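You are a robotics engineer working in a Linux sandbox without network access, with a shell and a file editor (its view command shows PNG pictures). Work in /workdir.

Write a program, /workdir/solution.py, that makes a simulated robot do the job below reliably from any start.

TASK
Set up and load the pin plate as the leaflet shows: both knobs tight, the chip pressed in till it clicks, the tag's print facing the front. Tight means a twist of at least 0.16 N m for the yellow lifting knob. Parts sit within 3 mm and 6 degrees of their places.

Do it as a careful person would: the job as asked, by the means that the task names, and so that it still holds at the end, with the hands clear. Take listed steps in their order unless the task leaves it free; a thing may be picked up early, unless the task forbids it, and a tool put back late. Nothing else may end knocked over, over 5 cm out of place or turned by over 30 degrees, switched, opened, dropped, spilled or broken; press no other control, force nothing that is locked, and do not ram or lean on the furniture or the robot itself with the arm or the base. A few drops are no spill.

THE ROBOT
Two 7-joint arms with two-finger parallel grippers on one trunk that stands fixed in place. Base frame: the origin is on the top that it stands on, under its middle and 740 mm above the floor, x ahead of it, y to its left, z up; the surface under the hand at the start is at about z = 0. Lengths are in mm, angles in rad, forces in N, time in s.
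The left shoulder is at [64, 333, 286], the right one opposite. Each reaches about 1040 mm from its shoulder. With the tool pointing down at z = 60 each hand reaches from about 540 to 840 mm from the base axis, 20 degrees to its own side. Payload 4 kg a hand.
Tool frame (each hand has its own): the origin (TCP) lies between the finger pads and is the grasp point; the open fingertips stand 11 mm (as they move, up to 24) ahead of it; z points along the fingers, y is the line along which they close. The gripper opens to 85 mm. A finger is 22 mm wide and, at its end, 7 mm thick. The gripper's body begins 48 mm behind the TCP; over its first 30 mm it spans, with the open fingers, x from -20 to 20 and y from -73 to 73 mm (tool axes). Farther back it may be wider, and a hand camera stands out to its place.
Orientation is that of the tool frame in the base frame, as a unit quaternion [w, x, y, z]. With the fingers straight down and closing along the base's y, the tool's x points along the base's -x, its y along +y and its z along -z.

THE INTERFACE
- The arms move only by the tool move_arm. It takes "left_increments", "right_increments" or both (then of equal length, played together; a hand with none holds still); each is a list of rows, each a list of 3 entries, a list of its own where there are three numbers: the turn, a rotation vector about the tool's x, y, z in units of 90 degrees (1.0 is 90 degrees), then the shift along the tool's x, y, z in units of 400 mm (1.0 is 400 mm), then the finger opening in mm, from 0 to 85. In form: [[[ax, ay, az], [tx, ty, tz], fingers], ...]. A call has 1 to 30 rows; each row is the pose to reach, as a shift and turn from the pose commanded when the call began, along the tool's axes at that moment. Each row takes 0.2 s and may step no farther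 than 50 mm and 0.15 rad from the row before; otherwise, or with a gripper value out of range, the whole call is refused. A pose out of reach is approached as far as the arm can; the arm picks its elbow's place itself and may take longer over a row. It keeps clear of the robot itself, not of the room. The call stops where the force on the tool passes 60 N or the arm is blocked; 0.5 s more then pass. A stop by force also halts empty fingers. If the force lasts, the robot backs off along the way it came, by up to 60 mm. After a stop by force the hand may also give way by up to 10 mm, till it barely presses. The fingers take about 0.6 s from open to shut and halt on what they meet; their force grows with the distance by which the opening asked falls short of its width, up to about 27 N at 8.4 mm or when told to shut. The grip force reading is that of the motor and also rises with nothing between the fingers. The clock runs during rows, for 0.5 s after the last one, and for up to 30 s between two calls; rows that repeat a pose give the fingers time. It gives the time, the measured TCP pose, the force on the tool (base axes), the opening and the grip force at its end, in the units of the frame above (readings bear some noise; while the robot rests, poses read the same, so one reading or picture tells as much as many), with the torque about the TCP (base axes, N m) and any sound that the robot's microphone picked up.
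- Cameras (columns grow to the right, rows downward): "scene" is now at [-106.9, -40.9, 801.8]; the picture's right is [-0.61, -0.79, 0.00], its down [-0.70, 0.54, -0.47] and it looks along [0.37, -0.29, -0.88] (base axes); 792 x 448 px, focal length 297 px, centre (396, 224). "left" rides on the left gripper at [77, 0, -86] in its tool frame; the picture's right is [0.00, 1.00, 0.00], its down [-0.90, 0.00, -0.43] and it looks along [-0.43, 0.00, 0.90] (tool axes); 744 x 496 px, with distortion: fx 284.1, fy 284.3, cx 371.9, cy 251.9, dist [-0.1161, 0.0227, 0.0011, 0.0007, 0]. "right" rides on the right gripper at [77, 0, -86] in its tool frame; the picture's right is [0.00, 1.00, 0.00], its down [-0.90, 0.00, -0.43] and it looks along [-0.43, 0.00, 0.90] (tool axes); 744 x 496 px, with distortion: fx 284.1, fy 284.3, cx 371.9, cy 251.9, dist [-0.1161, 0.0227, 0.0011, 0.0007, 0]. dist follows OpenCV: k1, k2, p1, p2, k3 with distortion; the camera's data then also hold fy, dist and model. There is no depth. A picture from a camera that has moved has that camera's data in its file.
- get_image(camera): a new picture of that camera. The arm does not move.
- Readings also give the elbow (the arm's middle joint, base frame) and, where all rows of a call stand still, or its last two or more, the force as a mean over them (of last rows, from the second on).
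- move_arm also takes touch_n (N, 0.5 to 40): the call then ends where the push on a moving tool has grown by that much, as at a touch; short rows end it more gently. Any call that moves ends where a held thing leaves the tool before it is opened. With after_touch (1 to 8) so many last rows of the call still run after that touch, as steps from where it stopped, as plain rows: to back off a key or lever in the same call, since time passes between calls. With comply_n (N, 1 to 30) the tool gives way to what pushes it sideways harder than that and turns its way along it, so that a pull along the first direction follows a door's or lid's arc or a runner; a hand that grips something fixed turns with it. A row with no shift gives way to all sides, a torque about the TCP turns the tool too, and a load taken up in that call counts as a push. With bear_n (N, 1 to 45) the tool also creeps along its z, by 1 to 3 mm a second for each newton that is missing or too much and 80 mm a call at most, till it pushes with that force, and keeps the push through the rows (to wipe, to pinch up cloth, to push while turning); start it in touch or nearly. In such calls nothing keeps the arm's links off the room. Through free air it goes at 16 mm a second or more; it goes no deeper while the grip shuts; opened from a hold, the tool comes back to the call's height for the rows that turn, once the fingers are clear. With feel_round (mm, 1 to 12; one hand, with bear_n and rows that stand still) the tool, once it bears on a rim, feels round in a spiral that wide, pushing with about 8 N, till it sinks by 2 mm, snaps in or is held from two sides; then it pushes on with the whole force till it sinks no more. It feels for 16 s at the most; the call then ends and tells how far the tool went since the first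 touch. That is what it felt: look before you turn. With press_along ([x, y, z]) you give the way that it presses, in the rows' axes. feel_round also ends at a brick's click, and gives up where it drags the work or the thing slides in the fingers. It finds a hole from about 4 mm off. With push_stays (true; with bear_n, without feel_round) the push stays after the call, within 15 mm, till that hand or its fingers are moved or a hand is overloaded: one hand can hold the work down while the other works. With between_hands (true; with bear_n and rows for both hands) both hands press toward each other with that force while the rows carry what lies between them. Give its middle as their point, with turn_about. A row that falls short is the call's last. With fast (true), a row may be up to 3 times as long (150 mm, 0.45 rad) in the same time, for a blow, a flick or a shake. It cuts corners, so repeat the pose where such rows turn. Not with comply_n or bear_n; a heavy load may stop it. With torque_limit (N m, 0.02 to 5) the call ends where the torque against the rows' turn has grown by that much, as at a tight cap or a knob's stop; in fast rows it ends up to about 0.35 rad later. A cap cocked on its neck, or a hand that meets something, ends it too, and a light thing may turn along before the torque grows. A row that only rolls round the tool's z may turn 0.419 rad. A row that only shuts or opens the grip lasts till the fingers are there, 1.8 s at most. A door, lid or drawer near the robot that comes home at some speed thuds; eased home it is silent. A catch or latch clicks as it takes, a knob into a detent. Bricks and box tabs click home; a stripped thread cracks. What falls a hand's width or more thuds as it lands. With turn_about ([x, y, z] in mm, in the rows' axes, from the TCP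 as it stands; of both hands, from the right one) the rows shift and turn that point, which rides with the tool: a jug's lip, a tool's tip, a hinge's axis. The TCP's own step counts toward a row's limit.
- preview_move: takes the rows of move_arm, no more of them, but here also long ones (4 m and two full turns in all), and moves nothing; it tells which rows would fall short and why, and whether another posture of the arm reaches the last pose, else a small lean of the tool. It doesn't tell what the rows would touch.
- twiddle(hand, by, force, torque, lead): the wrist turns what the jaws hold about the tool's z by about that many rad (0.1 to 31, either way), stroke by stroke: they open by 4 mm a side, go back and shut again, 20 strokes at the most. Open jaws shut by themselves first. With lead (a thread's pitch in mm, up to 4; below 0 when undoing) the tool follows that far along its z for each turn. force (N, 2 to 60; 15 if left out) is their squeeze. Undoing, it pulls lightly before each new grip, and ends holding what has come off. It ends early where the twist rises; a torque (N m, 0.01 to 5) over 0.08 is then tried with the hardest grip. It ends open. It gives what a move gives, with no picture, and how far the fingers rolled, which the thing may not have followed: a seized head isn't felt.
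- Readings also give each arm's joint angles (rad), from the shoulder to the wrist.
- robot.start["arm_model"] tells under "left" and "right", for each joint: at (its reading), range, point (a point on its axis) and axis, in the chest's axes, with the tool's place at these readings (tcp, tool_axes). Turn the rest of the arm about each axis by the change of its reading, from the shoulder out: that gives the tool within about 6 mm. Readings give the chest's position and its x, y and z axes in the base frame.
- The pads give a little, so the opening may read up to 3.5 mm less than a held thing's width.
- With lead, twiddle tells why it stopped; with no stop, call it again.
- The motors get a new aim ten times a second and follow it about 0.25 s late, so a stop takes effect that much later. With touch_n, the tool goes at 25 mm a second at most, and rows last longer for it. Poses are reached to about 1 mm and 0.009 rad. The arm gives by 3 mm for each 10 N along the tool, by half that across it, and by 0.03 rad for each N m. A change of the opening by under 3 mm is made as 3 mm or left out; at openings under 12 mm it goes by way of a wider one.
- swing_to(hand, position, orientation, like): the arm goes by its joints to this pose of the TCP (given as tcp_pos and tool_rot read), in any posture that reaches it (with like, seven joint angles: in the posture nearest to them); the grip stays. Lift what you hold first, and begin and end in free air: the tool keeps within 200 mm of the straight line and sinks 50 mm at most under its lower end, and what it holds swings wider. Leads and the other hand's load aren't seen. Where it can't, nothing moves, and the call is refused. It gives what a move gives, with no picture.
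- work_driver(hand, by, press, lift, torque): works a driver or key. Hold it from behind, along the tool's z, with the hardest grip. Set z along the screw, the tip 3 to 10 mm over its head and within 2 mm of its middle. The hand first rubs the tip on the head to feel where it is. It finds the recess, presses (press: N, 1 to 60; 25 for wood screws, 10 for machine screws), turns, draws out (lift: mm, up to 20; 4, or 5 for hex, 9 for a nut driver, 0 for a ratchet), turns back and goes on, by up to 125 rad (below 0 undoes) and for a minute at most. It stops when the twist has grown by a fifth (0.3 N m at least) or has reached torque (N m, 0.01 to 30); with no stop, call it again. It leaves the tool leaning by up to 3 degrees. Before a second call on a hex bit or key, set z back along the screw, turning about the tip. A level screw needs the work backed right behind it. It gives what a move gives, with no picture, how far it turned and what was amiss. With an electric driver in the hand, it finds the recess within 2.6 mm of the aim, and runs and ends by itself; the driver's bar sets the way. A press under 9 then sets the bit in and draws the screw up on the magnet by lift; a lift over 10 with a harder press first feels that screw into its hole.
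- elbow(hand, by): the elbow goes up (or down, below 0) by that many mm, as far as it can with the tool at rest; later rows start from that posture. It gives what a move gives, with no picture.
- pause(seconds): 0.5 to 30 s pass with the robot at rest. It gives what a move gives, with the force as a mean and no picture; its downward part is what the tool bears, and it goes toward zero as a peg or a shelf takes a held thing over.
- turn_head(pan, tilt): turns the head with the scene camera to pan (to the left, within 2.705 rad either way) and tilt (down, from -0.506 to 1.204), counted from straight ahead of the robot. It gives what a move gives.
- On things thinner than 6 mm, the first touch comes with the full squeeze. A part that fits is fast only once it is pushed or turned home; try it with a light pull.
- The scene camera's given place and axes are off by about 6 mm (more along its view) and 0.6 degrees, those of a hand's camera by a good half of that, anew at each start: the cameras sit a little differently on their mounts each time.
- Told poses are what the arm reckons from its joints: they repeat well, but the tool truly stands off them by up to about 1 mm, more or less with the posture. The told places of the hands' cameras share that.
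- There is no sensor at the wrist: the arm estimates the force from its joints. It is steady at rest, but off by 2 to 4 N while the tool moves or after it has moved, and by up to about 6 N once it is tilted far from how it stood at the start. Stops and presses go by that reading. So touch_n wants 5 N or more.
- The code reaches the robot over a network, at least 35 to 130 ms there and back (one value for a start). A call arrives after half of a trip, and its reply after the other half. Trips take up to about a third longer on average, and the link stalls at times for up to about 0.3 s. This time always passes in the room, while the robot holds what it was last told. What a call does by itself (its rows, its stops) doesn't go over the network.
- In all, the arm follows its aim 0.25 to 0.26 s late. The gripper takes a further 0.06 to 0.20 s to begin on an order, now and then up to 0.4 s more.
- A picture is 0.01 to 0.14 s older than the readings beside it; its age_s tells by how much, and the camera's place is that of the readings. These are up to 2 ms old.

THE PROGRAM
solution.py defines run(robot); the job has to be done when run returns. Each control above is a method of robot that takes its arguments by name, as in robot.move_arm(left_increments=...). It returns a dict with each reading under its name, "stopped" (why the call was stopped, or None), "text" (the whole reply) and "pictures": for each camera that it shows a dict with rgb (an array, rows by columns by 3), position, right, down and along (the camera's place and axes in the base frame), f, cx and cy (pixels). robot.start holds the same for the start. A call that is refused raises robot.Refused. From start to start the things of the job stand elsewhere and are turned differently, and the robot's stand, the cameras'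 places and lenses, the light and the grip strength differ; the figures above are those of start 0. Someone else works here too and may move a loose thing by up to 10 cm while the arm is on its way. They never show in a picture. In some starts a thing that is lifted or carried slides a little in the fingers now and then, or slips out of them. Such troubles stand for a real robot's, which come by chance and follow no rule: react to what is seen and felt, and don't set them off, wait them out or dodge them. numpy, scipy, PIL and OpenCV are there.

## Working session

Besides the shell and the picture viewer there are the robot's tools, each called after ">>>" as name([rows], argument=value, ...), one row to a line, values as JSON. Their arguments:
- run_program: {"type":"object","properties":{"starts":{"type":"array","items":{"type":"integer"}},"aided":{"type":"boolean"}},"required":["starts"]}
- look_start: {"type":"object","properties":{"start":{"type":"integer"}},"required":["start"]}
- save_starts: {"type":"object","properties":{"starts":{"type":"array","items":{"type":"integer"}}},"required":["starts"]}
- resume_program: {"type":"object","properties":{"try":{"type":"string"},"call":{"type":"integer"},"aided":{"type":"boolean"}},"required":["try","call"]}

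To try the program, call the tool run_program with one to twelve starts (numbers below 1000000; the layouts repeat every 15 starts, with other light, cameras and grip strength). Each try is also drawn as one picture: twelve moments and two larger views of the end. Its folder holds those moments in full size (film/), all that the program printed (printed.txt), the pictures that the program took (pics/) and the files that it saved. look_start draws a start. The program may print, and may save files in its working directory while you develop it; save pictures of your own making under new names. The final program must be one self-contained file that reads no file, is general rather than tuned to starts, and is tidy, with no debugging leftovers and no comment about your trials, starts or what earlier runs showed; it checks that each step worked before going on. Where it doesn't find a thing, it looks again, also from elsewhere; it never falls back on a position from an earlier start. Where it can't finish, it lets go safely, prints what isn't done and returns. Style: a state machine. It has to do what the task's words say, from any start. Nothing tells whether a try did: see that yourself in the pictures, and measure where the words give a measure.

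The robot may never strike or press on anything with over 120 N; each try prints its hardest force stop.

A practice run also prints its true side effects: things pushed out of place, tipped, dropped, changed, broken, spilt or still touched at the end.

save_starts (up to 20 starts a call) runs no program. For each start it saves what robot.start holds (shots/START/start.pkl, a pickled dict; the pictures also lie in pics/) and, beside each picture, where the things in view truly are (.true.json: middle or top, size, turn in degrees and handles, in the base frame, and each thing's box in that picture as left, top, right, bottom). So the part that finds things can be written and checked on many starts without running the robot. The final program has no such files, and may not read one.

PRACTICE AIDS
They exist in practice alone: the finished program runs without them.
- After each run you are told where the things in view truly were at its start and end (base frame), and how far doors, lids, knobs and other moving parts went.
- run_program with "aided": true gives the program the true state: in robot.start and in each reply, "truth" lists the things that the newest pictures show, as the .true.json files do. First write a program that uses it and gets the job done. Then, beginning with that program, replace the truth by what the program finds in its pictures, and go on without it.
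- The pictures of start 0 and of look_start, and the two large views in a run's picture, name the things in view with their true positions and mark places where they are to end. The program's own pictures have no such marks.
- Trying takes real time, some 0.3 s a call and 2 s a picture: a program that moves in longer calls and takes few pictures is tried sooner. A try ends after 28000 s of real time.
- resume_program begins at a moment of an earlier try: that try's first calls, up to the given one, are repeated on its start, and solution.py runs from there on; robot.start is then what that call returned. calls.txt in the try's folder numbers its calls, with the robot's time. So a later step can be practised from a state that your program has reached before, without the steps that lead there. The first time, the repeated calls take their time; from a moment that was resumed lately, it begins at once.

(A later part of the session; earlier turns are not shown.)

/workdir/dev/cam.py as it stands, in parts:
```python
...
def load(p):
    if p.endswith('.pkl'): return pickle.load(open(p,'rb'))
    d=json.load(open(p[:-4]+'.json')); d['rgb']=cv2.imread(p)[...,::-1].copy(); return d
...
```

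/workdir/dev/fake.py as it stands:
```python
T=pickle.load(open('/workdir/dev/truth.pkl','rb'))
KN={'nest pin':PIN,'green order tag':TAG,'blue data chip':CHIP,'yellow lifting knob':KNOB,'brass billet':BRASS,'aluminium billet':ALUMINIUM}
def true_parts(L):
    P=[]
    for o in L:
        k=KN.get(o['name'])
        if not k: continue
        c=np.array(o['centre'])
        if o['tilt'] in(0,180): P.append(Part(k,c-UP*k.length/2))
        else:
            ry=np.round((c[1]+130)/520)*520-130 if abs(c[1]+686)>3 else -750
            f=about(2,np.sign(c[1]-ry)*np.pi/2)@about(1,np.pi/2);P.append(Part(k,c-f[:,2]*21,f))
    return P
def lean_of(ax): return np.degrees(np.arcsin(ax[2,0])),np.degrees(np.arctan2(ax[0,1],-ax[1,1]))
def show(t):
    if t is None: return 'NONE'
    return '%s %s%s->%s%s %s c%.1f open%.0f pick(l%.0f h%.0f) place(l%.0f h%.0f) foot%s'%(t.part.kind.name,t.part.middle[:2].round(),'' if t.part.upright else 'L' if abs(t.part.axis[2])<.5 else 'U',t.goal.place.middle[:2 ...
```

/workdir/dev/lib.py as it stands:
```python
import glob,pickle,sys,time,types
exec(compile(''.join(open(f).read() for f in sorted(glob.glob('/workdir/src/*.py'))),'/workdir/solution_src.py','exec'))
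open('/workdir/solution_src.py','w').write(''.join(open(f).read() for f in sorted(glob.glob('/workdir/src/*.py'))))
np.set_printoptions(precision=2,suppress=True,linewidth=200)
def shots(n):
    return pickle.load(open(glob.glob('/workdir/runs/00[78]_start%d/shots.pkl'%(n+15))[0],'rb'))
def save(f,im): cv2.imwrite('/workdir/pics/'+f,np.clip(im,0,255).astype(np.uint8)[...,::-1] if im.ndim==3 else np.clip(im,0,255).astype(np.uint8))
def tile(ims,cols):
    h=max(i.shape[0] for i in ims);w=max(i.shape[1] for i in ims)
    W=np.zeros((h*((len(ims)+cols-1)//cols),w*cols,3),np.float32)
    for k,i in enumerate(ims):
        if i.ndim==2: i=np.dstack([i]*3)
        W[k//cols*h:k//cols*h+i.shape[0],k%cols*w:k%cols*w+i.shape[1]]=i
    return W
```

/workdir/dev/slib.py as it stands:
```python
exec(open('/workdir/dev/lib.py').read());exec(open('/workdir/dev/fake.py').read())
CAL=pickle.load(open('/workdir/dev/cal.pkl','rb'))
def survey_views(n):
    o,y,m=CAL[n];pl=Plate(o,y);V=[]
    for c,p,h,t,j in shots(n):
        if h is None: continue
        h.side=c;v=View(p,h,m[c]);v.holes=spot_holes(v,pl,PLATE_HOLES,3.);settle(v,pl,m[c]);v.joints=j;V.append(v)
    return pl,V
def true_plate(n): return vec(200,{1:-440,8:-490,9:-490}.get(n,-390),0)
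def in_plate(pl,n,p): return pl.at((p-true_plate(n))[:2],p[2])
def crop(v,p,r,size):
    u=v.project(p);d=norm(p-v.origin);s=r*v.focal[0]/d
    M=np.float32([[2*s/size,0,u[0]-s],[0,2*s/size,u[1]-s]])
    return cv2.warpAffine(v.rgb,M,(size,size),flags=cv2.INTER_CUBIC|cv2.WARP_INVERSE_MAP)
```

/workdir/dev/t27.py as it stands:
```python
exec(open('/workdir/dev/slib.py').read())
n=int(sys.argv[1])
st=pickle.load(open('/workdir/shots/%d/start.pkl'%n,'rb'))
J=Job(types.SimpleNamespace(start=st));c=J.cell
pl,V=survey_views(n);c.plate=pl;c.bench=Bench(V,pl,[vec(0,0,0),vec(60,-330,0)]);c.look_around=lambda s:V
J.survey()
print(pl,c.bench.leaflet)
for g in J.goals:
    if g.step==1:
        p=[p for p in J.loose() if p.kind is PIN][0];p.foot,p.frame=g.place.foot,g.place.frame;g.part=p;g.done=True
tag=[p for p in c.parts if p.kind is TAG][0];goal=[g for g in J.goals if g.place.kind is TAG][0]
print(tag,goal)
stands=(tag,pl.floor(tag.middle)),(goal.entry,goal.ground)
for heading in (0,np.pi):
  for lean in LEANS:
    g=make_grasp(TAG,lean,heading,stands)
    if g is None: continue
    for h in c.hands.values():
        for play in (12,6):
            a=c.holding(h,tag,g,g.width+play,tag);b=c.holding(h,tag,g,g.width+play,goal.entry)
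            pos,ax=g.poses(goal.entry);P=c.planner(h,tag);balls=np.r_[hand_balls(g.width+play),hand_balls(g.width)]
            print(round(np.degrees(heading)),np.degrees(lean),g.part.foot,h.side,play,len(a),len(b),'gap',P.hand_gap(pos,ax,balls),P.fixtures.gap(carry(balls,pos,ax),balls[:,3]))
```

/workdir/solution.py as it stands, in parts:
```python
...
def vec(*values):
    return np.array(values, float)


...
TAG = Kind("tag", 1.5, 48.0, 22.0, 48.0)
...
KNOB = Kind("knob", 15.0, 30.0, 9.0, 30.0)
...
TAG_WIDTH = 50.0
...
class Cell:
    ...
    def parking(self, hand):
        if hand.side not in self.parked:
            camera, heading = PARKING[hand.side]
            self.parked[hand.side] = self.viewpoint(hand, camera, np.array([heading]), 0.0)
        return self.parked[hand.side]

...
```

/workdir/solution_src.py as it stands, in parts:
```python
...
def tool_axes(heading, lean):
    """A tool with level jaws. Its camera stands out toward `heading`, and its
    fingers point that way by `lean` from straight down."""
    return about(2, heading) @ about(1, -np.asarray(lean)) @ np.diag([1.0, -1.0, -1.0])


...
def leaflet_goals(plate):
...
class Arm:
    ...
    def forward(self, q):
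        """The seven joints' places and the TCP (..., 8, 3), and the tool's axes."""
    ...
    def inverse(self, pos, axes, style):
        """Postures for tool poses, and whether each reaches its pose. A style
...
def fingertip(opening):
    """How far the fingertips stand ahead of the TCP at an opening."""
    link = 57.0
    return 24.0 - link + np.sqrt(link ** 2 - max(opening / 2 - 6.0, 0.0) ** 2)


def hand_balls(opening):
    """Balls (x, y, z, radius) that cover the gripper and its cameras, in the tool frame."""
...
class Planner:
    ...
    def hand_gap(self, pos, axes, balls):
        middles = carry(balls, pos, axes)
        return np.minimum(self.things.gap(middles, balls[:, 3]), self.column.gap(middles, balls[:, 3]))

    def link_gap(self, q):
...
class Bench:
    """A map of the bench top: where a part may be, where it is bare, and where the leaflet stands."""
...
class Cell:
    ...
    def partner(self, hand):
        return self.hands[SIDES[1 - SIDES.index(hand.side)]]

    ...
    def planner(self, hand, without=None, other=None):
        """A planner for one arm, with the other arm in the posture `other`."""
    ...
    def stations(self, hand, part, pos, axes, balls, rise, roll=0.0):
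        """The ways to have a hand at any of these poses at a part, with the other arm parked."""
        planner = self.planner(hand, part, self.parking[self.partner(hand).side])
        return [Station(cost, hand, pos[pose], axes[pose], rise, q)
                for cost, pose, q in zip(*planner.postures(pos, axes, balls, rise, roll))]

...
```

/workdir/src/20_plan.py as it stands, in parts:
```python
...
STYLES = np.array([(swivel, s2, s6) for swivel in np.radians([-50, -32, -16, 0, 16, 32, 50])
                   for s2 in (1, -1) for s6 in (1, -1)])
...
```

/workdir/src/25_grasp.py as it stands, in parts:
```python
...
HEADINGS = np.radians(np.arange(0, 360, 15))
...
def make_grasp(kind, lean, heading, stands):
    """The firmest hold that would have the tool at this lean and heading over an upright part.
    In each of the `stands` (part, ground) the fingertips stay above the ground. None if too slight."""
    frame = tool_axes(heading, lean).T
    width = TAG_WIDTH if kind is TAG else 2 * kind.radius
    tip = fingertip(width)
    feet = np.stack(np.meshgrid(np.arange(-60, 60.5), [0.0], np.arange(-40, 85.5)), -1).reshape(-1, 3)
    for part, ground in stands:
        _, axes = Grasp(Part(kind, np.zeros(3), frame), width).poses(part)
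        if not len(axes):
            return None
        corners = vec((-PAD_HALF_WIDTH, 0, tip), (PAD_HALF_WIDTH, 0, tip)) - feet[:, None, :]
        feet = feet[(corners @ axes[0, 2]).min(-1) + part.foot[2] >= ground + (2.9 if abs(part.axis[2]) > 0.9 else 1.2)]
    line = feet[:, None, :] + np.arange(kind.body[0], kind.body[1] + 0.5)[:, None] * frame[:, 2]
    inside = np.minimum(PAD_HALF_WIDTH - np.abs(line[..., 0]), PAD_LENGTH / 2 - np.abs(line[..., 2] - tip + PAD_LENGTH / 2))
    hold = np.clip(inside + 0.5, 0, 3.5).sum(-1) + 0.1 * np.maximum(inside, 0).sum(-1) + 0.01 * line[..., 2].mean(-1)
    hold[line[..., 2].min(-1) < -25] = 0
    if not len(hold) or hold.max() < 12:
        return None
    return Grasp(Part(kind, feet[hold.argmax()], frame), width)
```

```bash
cd /workdir && python3 - <<'EOF'
import re
p='src/25_grasp.py';s=open(p).read()
s=s.replace('''    width = TAG_WIDTH if kind is TAG else 2 * kind.radius
''','''    width = TAG_WIDTH if kind is TAG and abs(frame[1, 1]) > 0.5 else 2 * kind.radius
''')
open(p,'w').write(s)
p='dev/t27.py';s=open(p).read()
s=s.replace("for heading in (0,np.pi):","for heading in (np.pi/2,-np.pi/2):").replace("for h in c.hands.values():","for h in [c.hands['right']]:").replace("for play in (12,6)","for play in (12,)").replace("len(a),len(b),'gap'","len(a),len(b),np.round([min([s.cost for s in x],default=9) for x in (a,b)],2),'gap'")
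open(p,'w').write(s)
EOF
OPENBLAS_NUM_THREADS=1 python3 dev/t27.py 0;OPENBLAS_NUM_THREADS=1 python3 dev/t27.py 1;OPENBLAS_NUM_THREADS=1 python3 dev/t27.py 8
```

```text
Plate(origin=array([ 200.67, -390.68,   -0.35]), yaw=np.float64(-0.0009157722880353241)) (array([ -51.55, -360.73,   -0.35]), np.float64(0.11344640137963143), np.float64(218.0))
Part(kind=Kind(name='tag', profile=((0, 1.5), (48, 1.5)), body=(0, 48)), foot=array([ 170.44, -650.66,    2.65]), frame=array([[ 1.,  0.,  0.],
       [-0.,  1.,  0.],
       [ 0.,  0.,  1.]])) Goal(step=2, place=Part(kind=Kind(name='tag', profile=((0, 1.5), (48, 1.5)), body=(0, 48)), foot=array([ 132.56, -512.62,    6.65]), frame=array([[ 1.,  0.,  0.],
       [-0.,  1.,  0.],
       [ 0.,  0.,  1.]])), ground=np.float64(19.649151864110102), proud=0.0, part=None, done=False)
90 -56.25 [27.  0. 31.] right 12 0 0 [9 9] gap [-35.07] [-7.12]
90 -45.0 [23.  0. 36.] right 12 0 0 [9 9] gap [-32.48] [4.74]
90 -33.75 [19.  0. 38.] right 12 0 0 [9 9] gap [-22.52] [3.76]
90 -22.5 [14.  0. 40.] right 12 0 0 [9 9] gap [-4.62] [3.34]
90 -11.25 [ 8.  0. 41.] right 12 14 0 [0.55 9.  ] gap [19.75] [3.07]
90 0.0 [ 0.  0. 40.] right 12 12 0 [0.14 9.  ] gap [25.67] [2.4]
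90 11.25 [-8.  0. 41.] right 12 12 11 [0.14 0.69] gap [23.91] [3.07]
90 22.5 [-14.   0.  40.] right 12 12 12 [0.14 0.22] gap [22.69] [3.34]
90 33.75 [-19.   0.  38.] right 12 11 11 [0.15 0.14] gap [22.76] [3.76]
90 45.0 [-23.   0.  36.] right 12 11 12 [0.27 0.24] gap [24.46] [4.74]
90 56.25 [-27.   0.  31.] right 12 9 12 [0.38 0.28] gap [24.63] [4.87]
-90 -56.25 [27.  0. 31.] right 12 9 12 [0.1 0. ] gap [24.63] [2.12]
-90 -45.0 [23.  0. 36.] right 12 11 12 [0. 0.] gap [24.46] [4.74]
-90 -33.75 [19.  0. 38.] right 12 11 12 [0. 0.] gap [22.76] [3.76]
-90 -22.5 [14.  0. 40.] right 12 12 13 [0.   0.12] gap [22.69] [3.34]
-90 -11.25 [ 8.  0. 41.] right 12 12 11 [0.   0.65] gap [23.91] [3.07]
-90 0.0 [ 0.  0. 40.] right 12 12 0 [0.07 9.  ] gap [25.67] [2.4]
-90 11.25 [-8.  0. 41.] right 12 13 0 [0.55 9.  ] gap [21.91] [3.07]
-90 22.5 [-14.   0.  40.] right 12 0 0 [9 9] gap [15.81] [3.34]
-90 33.75 [-19.   0.  38.] right 12 0 0 [9 9] gap [8.89] [3.76]
-90 45.0 [-23.   0.  36.] right 12 0 0 [9 9] gap [-3.79] [4.74]
-90 56.25 [-27.   0.  31.] right 12 0 0 [9 9] gap [-15.47] [4.87]
Plate(origin=array([ 200.1 , -440.97,   -0.34]), yaw=np.float64(-0.002886277003242024)) (array([ -33.7 , -494.39,   -0.34]), np.float64(-0.06981317007977318), np.float64(218.00000000000003))
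Part(kind=Kind(name='tag', profile=((0, 1.5), (48, 1.5)), body=(0, 48)), foot=array([ 169.35, -700.89,    2.66]), frame=array([[ 1.,  0.,  0.],
       [-0.,  1.,  0.],
       [ 0.,  0.,  1.]])) Goal(step=2, place=Part(kind=Kind(name='tag', profile=((0, 1.5), (48, 1.5)), body=(0, 48)), foot=array([ 131.75, -562.78,    6.66]), frame=array([[ 1.,  0.,  0.],
       [-0.,  1.,  0.],
       [ 0.,  0.,  1.]])), ground=np.float64(19.66387631300809), proud=0.0, part=None, done=False)
90 -56.25 [27.  0. 31.] right 12 0 0 [9 9] gap [-10.54] [-7.12]
90 -45.0 [23.  0. 36.] right 12 0 0 [9 9] gap [-0.96] [4.74]
90 -33.75 [19.  0. 38.] right 12 0 0 [9 9] gap [8.89] [3.76]
90 -22.5 [14.  0. 40.] right 12 10 0 [0.59 9.  ] gap [15.81] [3.34]
90 -11.25 [ 8.  0. 41.] right 12 14 0 [0.21 9.  ] gap [21.91] [3.07]
90 0.0 [ 0.  0. 40.] right 12 12 8 [0.14 0.86] gap [25.67] [2.4]
90 11.25 [-8.  0. 41.] right 12 12 15 [0.14 0.26] gap [23.91] [3.07]
90 22.5 [-14.   0.  40.] right 12 12 12 [0.14 0.14] gap [22.69] [3.34]
90 33.75 [-19.   0.  38.] right 12 11 11 [0.24 0.15] gap [22.76] [3.76]
90 45.0 [-23.   0.  36.] right 12 12 11 [0.3  0.28] gap [24.46] [4.74]
90 56.25 [-27.   0.  31.] right 12 5 11 [0.85 0.28] gap [24.63] [4.87]
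-90 -56.25 [27.  0. 31.] right 12 0 12 [9.   0.91] gap [4.44] [2.12]
-90 -45.0 [23.  0. 36.] right 12 0 12 [9. 0.] gap [20.54] [4.74]
-90 -33.75 [19.  0. 38.] right 12 11 12 [1.11 0.  ] gap [22.76] [3.76]
-90 -22.5 [14.  0. 40.] right 12 12 13 [0. 0.] gap [22.69] [3.34]
-90 -11.25 [ 8.  0. 41.] right 12 12 15 [0.   0.16] gap [23.91] [3.07]
-90 0.0 [ 0.  0. 40.] right 12 12 8 [0.   0.86] gap [25.67] [2.4]
-90 11.25 [-8.  0. 41.] right 12 14 0 [0.21 9.  ] gap [21.91] [3.07]
-90 22.5 [-14.   0.  40.] right 12 10 0 [0.58 9.  ] gap [15.81] [3.34]
-90 33.75 [-19.   0.  38.] right 12 0 0 [9 9] gap [8.89] [3.76]
-90 45.0 [-23.   0.  36.] right 12 0 0 [9 9] gap [1.36] [4.74]
-90 56.25 [-27.   0.  31.] right 12 0 0 [9 9] gap [-4.58] [4.87]
Plate(origin=array([ 200.83, -490.69,   -0.45]), yaw=np.float64(0.0012339383193894203)) (array([ -45.78, -450.22,   -0.45]), np.float64(-0.12217304763960307), np.float64(217.00000000000003))
Part(kind=Kind(name='tag', profile=((0, 1.5), (48, 1.5)), body=(0, 48)), foot=array([ 171.15, -750.73,    2.55]), frame=array([[ 1., -0.,  0.],
       [ 0.,  1.,  0.],
       [ 0.,  0.,  1.]])) Goal(step=2, place=Part(kind=Kind(name='tag', profile=((0, 1.5), (48, 1.5)), body=(0, 48)), foot=array([ 132.98, -612.78,    6.55]), frame=array([[ 1., -0.,  0.],
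       [ 0.,  1.,  0.],
       [ 0.,  0.,  1.]])), ground=np.float64(19.554458517650495), proud=0.0, part=None, done=False)
90 -56.25 [27.  0. 31.] right 12 0 0 [9 9] gap [-4.58] [-7.12]
90 -45.0 [23.  0. 36.] right 12 0 0 [9 9] gap [1.36] [4.74]
90 -33.75 [19.  0. 38.] right 12 12 0 [1.17 9.  ] gap [8.89] [3.76]
90 -22.5 [14.  0. 40.] right 12 10 0 [0.26 9.  ] gap [15.81] [3.34]
90 -11.25 [ 8.  0. 41.] right 12 13 0 [0.17 9.  ] gap [21.91] [3.07]
90 0.0 [ 0.  0. 40.] right 12 12 15 [0.14 0.37] gap [25.67] [2.4]
90 11.25 [-8.  0. 41.] right 12 12 13 [0.14 0.14] gap [23.91] [3.07]
90 22.5 [-14.   0.  40.] right 12 12 12 [0.17 0.14] gap [22.69] [3.34]
90 33.75 [-19.   0.  38.] right 12 11 11 [0.28 0.23] gap [21.13] [3.76]
90 45.0 [-23.   0.  36.] right 12 9 11 [0.62 0.56] gap [9.64] [4.74]
90 56.25 [-27.   0.  31.] right 12 0 0 [9 9] gap [-0.72] [4.87]
-90 -56.25 [27.  0. 31.] right 12 0 0 [9 9] gap [-0.72] [2.12]
-90 -45.0 [23.  0. 36.] right 12 9 12 [0.28 0.28] gap [9.64] [4.74]
-90 -33.75 [19.  0. 38.] right 12 11 12 [0. 0.] gap [20.39] [3.76]
-90 -22.5 [14.  0. 40.] right 12 12 13 [0. 0.] gap [22.69] [3.34]
-90 -11.25 [ 8.  0. 41.] right 12 12 13 [0. 0.] gap [23.91] [3.07]
-90 0.0 [ 0.  0. 40.] right 12 12 15 [0.   0.37] gap [25.67] [2.4]
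-90 11.25 [-8.  0. 41.] right 12 13 0 [0.17 9.  ] gap [21.91] [3.07]
-90 22.5 [-14.   0.  40.] right 12 10 0 [0.26 9.  ] gap [15.81] [3.34]
-90 33.75 [-19.   0.  38.] right 12 12 0 [1.17 9.  ] gap [8.89] [3.76]
-90 45.0 [-23.   0.  36.] right 12 0 0 [9 9] gap [1.36] [4.74]
-90 56.25 [-27.   0.  31.] right 12 0 0 [9 9] gap [-4.58] [4.87]
```

```bash
cd /workdir && cat > dev/t28.py <<'EOF'
exec(open('/workdir/dev/slib.py').read())
for n in map(int,sys.argv[1:]):
    st=pickle.load(open('/workdir/shots/%d/start.pkl'%n,'rb'))
    J=Job(types.SimpleNamespace(start=st));c=J.cell
    pl,V=survey_views(n);c.plate=pl;c.bench=Bench(V,pl,[vec(0,0,0),vec(60,-330,0)])
    G=leaflet_goals(pl);c.parts=[g.place for g in G if g.step<3]
    print('layout',n,c.hands['right'].arm.root,c.hands['right'].arm.limits.T)
    for g in G:
        if g.place.kind is not KNOB: continue
        pos=vec(*g.place.foot[:2],g.ground+3+fingertip(29.2));axes=tool_axes(HEADINGS,np.zeros(len(HEADINGS)))
        for h in c.hands.values():
          for op in (41,36):
            P=c.planner(h,g.place);balls=hand_balls(op)
            gap=P.hand_gap(np.tile(pos,(24,1)),axes,balls)
            out=[]
            for roll in (np.pi,np.pi*.75,np.pi/2,np.pi/4,0):
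                S=c.stations(h,g.place,np.tile(pos,(24,1)),axes,balls,c.travel_height+4+fingertip(op)-pos[2],roll)
                out.append((len(S),round(min([s.cost for s in S],default=9),2)))
            print(pos,h.side,op,out,gap.round(0))
EOF
OPENBLAS_NUM_THREADS=1 python3 dev/t28.py 0 2 1 8
```

```text
layout 0 [  60.  -330.   157.5] [[-3.05 -2.2  -3.05  0.03 -3.05 -2.04 -3.05]
 [ 3.05  2.2   3.05  2.53  3.05  2.04  3.05]]
[ 200.55 -520.68   54.  ] right 41 [(40, np.float64(0.96)), (52, np.float64(0.96)), (64, np.float64(0.96)), (76, np.float64(0.96)), (88, np.float64(0.96))] [32. 32. 32. 28. 24. 22. 23. 22. 24. 28. 33. 34. 32. 32. 32. 28. 24. 22. 23. 22. 24. 28. 33. 34.]
[ 200.55 -520.68   54.  ] right 36 [(40, np.float64(0.96)), (52, np.float64(0.96)), (64, np.float64(0.96)), (76, np.float64(0.96)), (88, np.float64(0.96))] [33. 34. 33. 29. 25. 24. 24. 24. 25. 29. 34. 35. 33. 34. 33. 29. 25. 24. 24. 24. 25. 29. 34. 35.]
[ 200.55 -520.68   54.  ] left 41 [(0, 9), (0, 9), (0, 9), (0, 9), (0, 9)] [32. 32. 32. 28. 24. 22. 23. 22. 24. 28. 33. 34. 32. 32. 32. 28. 24. 22. 23. 22. 24. 28. 33. 34.]
[ 200.55 -520.68   54.  ] left 36 [(0, 9), (0, 9), (0, 9), (0, 9), (0, 9)] [33. 34. 33. 29. 25. 24. 24. 24. 25. 29. 34. 35. 33. 34. 33. 29. 25. 24. 24. 24. 25. 29. 34. 35.]
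[ 200.79 -260.68   54.  ] right 41 [(0, 9), (0, 9), (0, 9), (0, 9), (0, 9)] [24. 21. 21. 21. 24. 23. 22. 23. 26. 24. 22. 11.  5. -5. -5. -1.  7. 16. 22. 23. 26. 24. 25. 24.]
[ 200.79 -260.68   54.  ] right 36 [(0, 9), (0, 9), (0, 9), (0, 9), (0, 9)] [24. 21. 23. 21. 24. 25. 24. 25. 27. 25. 22. 11.  5. -5. -5. -1.  7. 16. 24. 25. 27. 25. 26. 25.]
[ 200.79 -260.68   54.  ] left 41 [(26, np.float64(0.14)), (59, np.float64(0.0)), (92, np.float64(0.0)), (129, np.float64(0.0)), (196, np.float64(0.0))] [24. 21. 21. 21. 24. 23. 22. 23. 26. 24. 25. 24. 24. 21. 21. 21. 24. 23. 22. 23. 26. 24. 25. 24.]
[ 200.79 -260.68   54.  ] left 36 [(26, np.float64(0.14)), (59, np.float64(0.0)), (92, np.float64(0.0)), (129, np.float64(0.0)), (196, np.float64(0.0))] [24. 21. 23. 21. 24. 25. 24. 25. 27. 25. 26. 25. 24. 21. 23. 21. 24. 25. 24. 25. 27. 25. 26. 25.]
layout 2 [  59.9 -330.   157.7] [[-3.05 -2.2  -3.05  0.03 -3.05 -2.04 -3.05]
 [ 3.05  2.2   3.05  2.53  3.05  2.04  3.05]]
[ 198.71 -519.21   54.57] right 41 [(0, 9), (0, 9), (0, 9), (0, 9), (0, 9)] [32. 32. 32. 28. 24. 22. 23. 22. 24. 28. 33. 34. 32. 32. 32. 28. 24. 22. 23. 22. 24. 28. 33. 34.]
[ 198.71 -519.21   54.57] right 36 [(0, 9), (0, 9), (0, 9), (0, 9), (0, 9)] [33. 34. 33. 29. 25. 24. 24. 24. 25. 29. 34. 35. 33. 34. 33. 29. 25. 24. 24. 24. 25. 29. 34. 35.]
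[ 198.71 -519.21   54.57] left 41 [(0, 9), (0, 9), (0, 9), (0, 9), (0, 9)] [32. 32. 32. 28. 24. 22. 23. 22. 24. 28. 33. 34. 32. 32. 32. 28. 24. 22. 23. 22. 24. 28. 33. 34.]
[ 198.71 -519.21   54.57] left 36 [(0, 9), (0, 9), (0, 9), (0, 9), (0, 9)] [33. 34. 33. 29. 25. 24. 24. 24. 25. 29. 34. 35. 33. 34. 33. 29. 25. 24. 24. 24. 25. 29. 34. 35.]
[ 199.44 -259.21   54.57] right 41 [(0, 9), (0, 9), (0, 9), (0, 9), (0, 9)] [24. 21. 21. 21. 24. 23. 22. 24. 26. 24. 22. 11.  5. -5. -6. -2.  6. 15. 22. 24. 26. 24. 25. 24.]
[ 199.44 -259.21   54.57] right 36 [(0, 9), (0, 9), (0, 9), (0, 9), (0, 9)] [24. 21. 23. 21. 24. 25. 24. 25. 27. 25. 22. 11.  5. -5. -6. -2.  6. 15. 24. 25. 27. 25. 26. 25.]
[ 199.44 -259.21   54.57] left 41 [(26, np.float64(0.14)), (59, np.float64(0.0)), (92, np.float64(0.0)), (129, np.float64(0.0)), (196, np.float64(0.0))] [24. 21. 21. 21. 24. 23. 22. 24. 26. 24. 25. 24. 24. 21. 21. 21. 24. 23. 22. 24. 26. 24. 25. 24.]
[ 199.44 -259.21   54.57] left 36 [(26, np.float64(0.14)), (59, np.float64(0.0)), (92, np.float64(0.0)), (129, np.float64(0.0)), (196, np.float64(0.0))] [24. 21. 23. 21. 24. 25. 24. 25. 27. 25. 26. 25. 24. 21. 23. 21. 24. 25. 24. 25. 27. 25. 26. 25.]
layout 1 [  60.1 -329.9  157.5] [[-3.05 -2.2  -3.05  0.03 -3.05 -2.04 -3.05]
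 [ 3.05  2.2   3.05  2.53  3.05  2.04  3.05]]
[ 199.73 -570.97   54.01] right 41 [(172, np.float64(0.51)), (223, np.float64(0.51)), (274, np.float64(0.51)), (325, np.float64(0.51)), (376, np.float64(0.51))] [32. 32. 32. 28. 24. 22. 23. 22. 24. 28. 33. 34. 32. 32. 32. 28. 24. 22. 23. 22. 24. 28. 33. 34.]
[ 199.73 -570.97   54.01] right 36 [(171, np.float64(0.51)), (222, np.float64(0.51)), (273, np.float64(0.51)), (324, np.float64(0.51)), (375, np.float64(0.51))] [33. 34. 33. 29. 25. 24. 24. 24. 25. 29. 34. 35. 33. 34. 33. 29. 25. 24. 24. 24. 25. 29. 34. 35.]
[ 199.73 -570.97   54.01] left 41 [(0, 9), (0, 9), (0, 9), (0, 9), (0, 9)] [32. 32. 32. 28. 24. 22. 23. 22. 24. 28. 33. 34. 32. 32. 32. 28. 24. 22. 23. 22. 24. 28. 33. 34.]
[ 199.73 -570.97   54.01] left 36 [(0, 9), (0, 9), (0, 9), (0, 9), (0, 9)] [33. 34. 33. 29. 25. 24. 24. 24. 25. 29. 34. 35. 33. 34. 33. 29. 25. 24. 24. 24. 25. 29. 34. 35.]
[ 200.48 -310.97   54.01] right 41 [(0, 9), (0, 9), (0, 9), (0, 9), (0, 9)] [ 24.  21.  21.  21.  24.  17.  14.  14.  17.   5.  -5. -12. -21. -21. -13.  -5.   5.  17.  14.  14.  17.  24.  25.  24.]
[ 200.48 -310.97   54.01] right 36 [(0, 9), (0, 9), (0, 9), (0, 9), (0, 9)] [ 24.  21.  23.  21.  24.  17.  15.  15.  17.   5.  -5. -12. -21. -21. -13.  -5.   5.  17.  15.  15.  17.  25.  26.  25.]
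[ 200.48 -310.97   54.01] left 41 [(20, np.float64(1.05)), (59, np.float64(0.6)), (98, np.float64(0.57)), (137, np.float64(0.57)), (195, np.float64(0.57))] [24. 21. 21. 21. 24. 23. 22. 24. 26. 24. 25. 24. 24. 21. 21. 21. 24. 23. 22. 24. 26. 24. 25. 24.]
[ 200.48 -310.97   54.01] left 36 [(20, np.float64(1.05)), (59, np.float64(0.57)), (98, np.float64(0.57)), (137, np.float64(0.57)), (195, np.float64(0.57))] [24. 21. 23. 21. 24. 25. 24. 25. 27. 25. 26. 25. 24. 21. 23. 21. 24. 25. 24. 25. 27. 25. 26. 25.]
layout 8 [  60.1 -330.1  157.6] [[-3.05 -2.2  -3.05  0.03 -3.05 -2.04 -3.05]
 [ 3.05  2.2   3.05  2.53  3.05  2.04  3.05]]
[ 200.99 -620.69   53.9 ] right 41 [(157, np.float64(0.08)), (202, np.float64(0.08)), (247, np.float64(0.08)), (292, np.float64(0.08)), (337, np.float64(0.08))] [32. 32. 32. 28. 24. 22. 23. 22. 24. 28. 33. 34. 32. 32. 32. 28. 24. 22. 23. 22. 24. 28. 33. 34.]
[ 200.99 -620.69   53.9 ] right 36 [(157, np.float64(0.08)), (202, np.float64(0.08)), (247, np.float64(0.08)), (292, np.float64(0.08)), (337, np.float64(0.08))] [33. 34. 33. 29. 25. 24. 24. 24. 25. 29. 34. 35. 33. 34. 33. 29. 25. 24. 24. 24. 25. 29. 34. 35.]
[ 200.99 -620.69   53.9 ] left 41 [(0, 9), (0, 9), (0, 9), (0, 9), (0, 9)] [32. 32. 32. 28. 24. 22. 23. 22. 24. 28. 33. 34. 32. 32. 32. 28. 24. 22. 23. 22. 24. 28. 33. 34.]
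[ 200.99 -620.69   53.9 ] left 36 [(0, 9), (0, 9), (0, 9), (0, 9), (0, 9)] [33. 34. 33. 29. 25. 24. 24. 24. 25. 29. 34. 35. 33. 34. 33. 29. 25. 24. 24. 24. 25. 29. 34. 35.]
[ 200.67 -360.69   53.9 ] right 41 [(0, 9), (0, 9), (0, 9), (0, 9), (0, 9)] [ 24.  21.  21.  21.  17.  17.  16.  17.   3.  -5. -14. -18. -17.  -7.  -1.  12.  17.  17.  16.  21.  26.  24.  25.  24.]
[ 200.67 -360.69   53.9 ] right 36 [(0, 9), (0, 9), (0, 9), (0, 9), (0, 9)] [ 24.  21.  23.  21.  18.  17.  17.  17.   3.  -5. -14. -18. -17.  -7.  -1.  12.  18.  17.  17.  22.  27.  25.  26.  25.]
[ 200.67 -360.69   53.9 ] left 41 [(0, 9), (0, 9), (0, 9), (0, 9), (0, 9)] [24. 21. 21. 21. 24. 23. 22. 23. 26. 24. 25. 24. 24. 21. 21. 21. 24. 23. 22. 23. 26. 24. 25. 24.]
[ 200.67 -360.69   53.9 ] left 36 [(0, 9), (0, 9), (0, 9), (0, 9), (0, 9)] [24. 21. 23. 21. 24. 25. 24. 25. 27. 25. 26. 25. 24. 21. 23. 21. 24. 25. 24. 25. 27. 25. 26. 25.]
```

```bash
cd /workdir && cat > dev/t29.py <<'EOF'
exec(open('/workdir/dev/slib.py').read())
for n,side,k in ((2,'right',0),(8,'left',1),(1,'left',1)):
    st=pickle.load(open('/workdir/shots/%d/start.pkl'%n,'rb'))
    J=Job(types.SimpleNamespace(start=st));c=J.cell
    pl,V=survey_views(n);c.plate=pl;c.bench=Bench(V,pl,[vec(0,0,0),vec(60,-330,0)])
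    G=leaflet_goals(pl);c.parts=[g.place for g in G if g.step<3]
    h=c.hands[side];g=[g for g in G if g.place.kind is KNOB][k]
    print('layout',n,h.arm.shoulder,h.arm.upper,h.arm.fore,h.arm.hand,'parking',c.parking,c.partner(h).arm.forward(c.parking[c.partner(h).side])[0])
    for dz in (0,8,60):
      pos=vec(*g.place.foot[:2],g.ground+3+fingertip(29.2)+dz)
      for hd in (0,90):
        ax=tool_axes(np.radians(hd),0.)
        q,ok=h.arm.inverse(np.tile(pos,(7,1)),np.tile(ax,(7,1,1)),STYLES[::4])
        P=c.planner(h,g.place,c.parking[c.partner(h).side]);P0=c.planner(h,g.place)
        print(pos,hd,ok.all(),'j4',q[:,3].round(3)[3],'j6',q[:,5],'j7',q[:,6],'links',P.link_gap(q),P0.link_gap(q),'hand',P.hand_gap(pos,ax,hand_balls(41)))
      print([round(float(P.hand_gap(pos,tool_axes(a,0.),hand_balls(41)))) for a in HEADINGS])
EOF
OPENBLAS_NUM_THREADS=1 python3 dev/t29.py
```

```text
layout 2 [  59.9 -330.   286. ] 420.80585712097616 314.35838293320603 309.50059974965245 parking {'right': array([-0.98,  0.3 ,  0.  ,  1.47, -0.  ,  1.36, -0.25]), 'left': array([ 0.45,  0.19, -0.  ,  1.62,  0.  ,  1.33,  2.69])} [[ 59.9  330.   157.7 ]
 [ 62.22 334.86 286.  ]
 [101.54 322.83 492.46]
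 [135.37 299.36 698.85]
 [314.6  205.26 648.84]
 [407.08 160.13 623.5 ]
 [407.05 160.02 456.  ]
 [407.   160.   314.  ]]
[ 198.71 -519.21   54.57] 0 True j4 2.518 j6 [0.88 0.58 0.34 0.21 0.34 0.58 0.87] j7 [-0.51 -0.33 -0.01  0.94  1.89  2.21  2.38] links [126.97 126.97 126.95 126.81 126.65 126.62 126.61] [126.97 126.97 126.95 126.81 126.65 126.62 126.61] hand 31.521509921819636
[ 198.71 -519.21   54.57] 90 True j4 2.518 j6 [0.88 0.58 0.34 0.21 0.34 0.58 0.87] j7 [ 1.06  1.24  1.57  2.51 -2.82 -2.5  -2.33] links [102.24 103.09 102.39 100.29  97.29  93.77  87.18] [102.24 103.09 102.39 100.29  97.29  93.77  87.18] hand 23.020664886176107
[32, 32, 32, 28, 24, 22, 23, 22, 24, 28, 33, 34, 32, 32, 32, 28, 24, 22, 23, 22, 24, 28, 33, 34]
[ 198.71 -519.21   62.57] 0 True j4 2.509 j6 [0.89 0.6  0.37 0.25 0.37 0.6  0.88] j7 [-0.47 -0.28  0.08  0.94  1.81  2.16  2.35] links [127.76 127.75 127.75 127.72 127.65 127.63 127.62] [127.76 127.75 127.75 127.72 127.65 127.63 127.62] hand 37.32439060775028
[ 198.71 -519.21   62.57] 90 True j4 2.509 j6 [0.89 0.6  0.37 0.25 0.37 0.6  0.88] j7 [ 1.1   1.29  1.65  2.51 -2.91 -2.56 -2.37] links [ 99.59 100.48  99.81  97.55  94.3   90.69  84.04] [ 99.59 100.48  99.81  97.55  94.3   90.69  84.04] hand 29.063108807829153
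[37, 38, 38, 33, 30, 29, 29, 29, 30, 34, 38, 39, 37, 38, 38, 33, 30, 29, 29, 29, 30, 34, 38, 39]
[ 198.71 -519.21  114.57] 0 True j4 2.438 j6 [0.97 0.73 0.57 0.51 0.58 0.74 0.97] j7 [-0.25  0.03  0.42  0.94  1.49  1.86  2.14] links [127.75 127.73 127.71 127.72 127.73 127.7  127.68] [127.75 127.73 127.71 127.72 127.73 127.7  127.68] hand 62.87760892098495
[ 198.71 -519.21  114.57] 90 True j4 2.438 j6 [0.97 0.73 0.57 0.51 0.58 0.74 0.97] j7 [ 1.32  1.6   1.99  2.51  3.06 -2.85 -2.58] links [88.57 90.   89.7  86.19 80.56 76.17 68.63] [88.57 90.   89.7  86.19 80.56 76.17 68.63] hand 54.44621209735508
[63, 62, 58, 56, 54, 54, 54, 54, 54, 56, 58, 62, 63, 62, 58, 56, 54, 54, 54, 54, 54, 56, 58, 62]
layout 8 [ 60.1 329.9 285.9] 420.7655225308764 314.38224145032257 309.50027636720176 parking {'right': array([-0.98,  0.3 ,  0.  ,  1.48, -0.  ,  1.36, -0.25]), 'left': array([ 0.45,  0.19, -0.  ,  1.62,  0.  ,  1.33,  2.69])} [[  60.1  -330.1   157.6 ]
 [  55.65 -333.09  285.9 ]
 [  85.33 -388.38  486.81]
 [ 125.63 -436.56  687.74]
 [ 245.24 -602.    645.16]
 [ 303.51 -687.79  623.5 ]
 [ 303.64 -687.61  456.  ]
 [ 303.66 -687.64  314.  ]]
[ 200.67 -360.69   53.9 ] 0 True j4 0.541 j6 [1.48 1.42 1.38 1.37 1.38 1.41 1.47] j7 [-1.13 -1.2  -1.28 -1.37 -1.45 -1.53 -1.6 ] links [-8.83 -4.12  0.81  4.82  4.82  4.82  4.82] [ 39.87  61.09  81.49 101.54 119.7  116.84 110.84] hand 24.061201568023762
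[ 200.67 -360.69   53.9 ] 90 True j4 0.541 j6 [1.48 1.42 1.38 1.37 1.38 1.41 1.47] j7 [-2.7  -2.77 -2.85 -2.94 -3.02 -3.1   3.11] links [-8.93 -4.22  0.71  4.71  4.71  4.71  4.71] [ 39.83  61.04  81.44 101.49 119.65 116.83 110.84] hand 16.42051650277672
[24, 21, 21, 21, 17, 17, 16, 10, -4, -13, -15, -18, -17, -15, -8, 4, 17, 17, 16, 21, 26, 24, 25, 24]
[ 200.67 -360.69   61.9 ] 0 True j4 0.532 j6 [1.5  1.43 1.4  1.39 1.4  1.43 1.49] j7 [-1.13 -1.2  -1.28 -1.37 -1.45 -1.53 -1.6 ] links [-8.8  -4.16  0.69  3.44  3.44  3.44  3.43] [ 41.39  62.26  82.32 102.02 119.86 117.77 111.88] hand 27.71365158958045
[ 200.67 -360.69   61.9 ] 90 True j4 0.532 j6 [1.5  1.43 1.4  1.39 1.4  1.43 1.49] j7 [-2.7  -2.78 -2.85 -2.94 -3.02 -3.1   3.11] links [-8.9  -4.26  0.59  3.33  3.33  3.33  3.32] [ 41.34  62.21  82.27 101.98 119.81 117.77 111.88] hand 16.42051650277672
[28, 23, 21, 23, 17, 17, 16, 10, -4, -13, -15, -18, -17, -15, -8, 4, 17, 17, 16, 21, 28, 28, 27, 29]
[ 200.67 -360.69  113.9 ] 0 True j4 0.438 j6 [1.6  1.55 1.52 1.51 1.52 1.55 1.59] j7 [-1.17 -1.23 -1.3  -1.37 -1.44 -1.5  -1.56] links [-6.99 -4.8  -4.8  -4.8  -4.8  -4.81 -4.81] [ 53.72  71.21  87.92 104.21 118.84 122.35 117.54] hand 31.78498941489613
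[ 200.67 -360.69  113.9 ] 90 True j4 0.438 j6 [1.6  1.55 1.52 1.51 1.52 1.55 1.59] j7 [-2.74 -2.8  -2.87 -2.94 -3.01 -3.07 -3.13] links [-7.08 -4.92 -4.92 -4.92 -4.92 -4.92 -4.93] [ 53.68  71.17  87.87 104.16 118.8  122.35 117.54] hand 9.78726540375446
[32, 32, 29, 17, 11, 10, 10, 8, -7, -16, -24, -28, -27, -19, -14, -2, 11, 10, 10, 14, 24, 32, 32, 32]
layout 1 [ 60.1 330.1 285.8] 420.8204487831683 314.4008284817917 309.499942700412 parking {'right': array([-0.98,  0.3 ,  0.  ,  1.47, -0.  ,  1.37, -0.25]), 'left': array([ 0.45,  0.19, -0.  ,  1.62,  0.  ,  1.33,  2.69])} [[  60.1  -329.9   157.5 ]
 [  55.65 -332.87  285.8 ]
 [  85.45 -388.28  486.67]
 [ 125.67 -436.51  687.55]
 [ 245.29 -602.02  645.08]
 [ 303.55 -687.8   623.5 ]
 [ 303.65 -687.7   456.1 ]
 [ 303.66 -687.64  314.  ]]
[ 200.48 -310.97   54.01] 0 True j4 0.917 j6 [1.35 1.24 1.18 1.16 1.18 1.24 1.34] j7 [-0.94 -1.06 -1.2  -1.35 -1.5  -1.64 -1.76] links [ 8.63 12.59 12.59 12.58 12.57 12.55 12.53] [ 11.98  49.57  84.23 117.28 138.58 132.88 123.05] hand 23.981613867133845
[ 200.48 -310.97   54.01] 90 True j4 0.917 j6 [1.35 1.24 1.18 1.16 1.18 1.24 1.34] j7 [-2.51 -2.63 -2.77 -2.92 -3.07  3.07  2.95] links [ 8.62 12.57 12.56 12.55 12.54 12.52 12.51] [ 11.93  49.53  84.21 117.28 138.59 132.9  123.06] hand 14.051727168904264
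[24, 21, 21, 21, 24, 17, 14, 14, 13, -2, -13, -18, -21, -21, -17, -13, -2, 13, 14, 14, 17, 24, 25, 24]
[ 200.48 -310.97   62.01] 0 True j4 0.911 j6 [1.37 1.26 1.2  1.17 1.19 1.25 1.36] j7 [-0.94 -1.07 -1.2  -1.35 -1.5  -1.63 -1.75] links [ 9.33 11.97 11.97 11.96 11.94 11.93 11.91] [ 12.88  50.33  85.15 117.98 139.63 133.98 124.22] hand 27.621283277347395
[ 200.48 -310.97   62.01] 90 True j4 0.911 j6 [1.37 1.26 1.2  1.17 1.19 1.25 1.36] j7 [-2.52 -2.64 -2.77 -2.92 -3.07  3.08  2.96] links [ 9.32 11.95 11.94 11.93 11.92 11.9  11.88] [ 12.83  50.29  85.13 117.97 139.65 133.99 124.23] hand 14.051727168904264
[28, 23, 21, 23, 26, 17, 14, 14, 13, -2, -13, -17, -20, -20, -17, -13, -2, 13, 14, 14, 17, 25, 27, 29]
[ 200.48 -310.97  114.01] 0 True j4 0.854 j6 [1.46 1.36 1.3  1.28 1.3  1.36 1.45] j7 [-0.98 -1.09 -1.22 -1.35 -1.49 -1.61 -1.72] links [8.89 8.89 8.89 8.87 8.86 8.84 8.82] [ 20.64  56.5   91.24 122.08 145.56 140.29 131.22] hand 32.11462612139988
[ 200.48 -310.97  114.01] 90 True j4 0.854 j6 [1.46 1.36 1.3  1.28 1.3  1.36 1.45] j7 [-2.55 -2.66 -2.79 -2.92 -3.06  3.1   2.99] links [8.87 8.87 8.87 8.85 8.84 8.82 8.8 ] [ 20.58  56.46  91.23 122.08 145.58 140.31 131.23] hand 7.452320496941255
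[32, 32, 32, 31, 19, 10, 7, 7, 10, -4, -15, -22, -31, -31, -23, -17, -6, 8, 7, 7, 10, 18, 31, 32]
```

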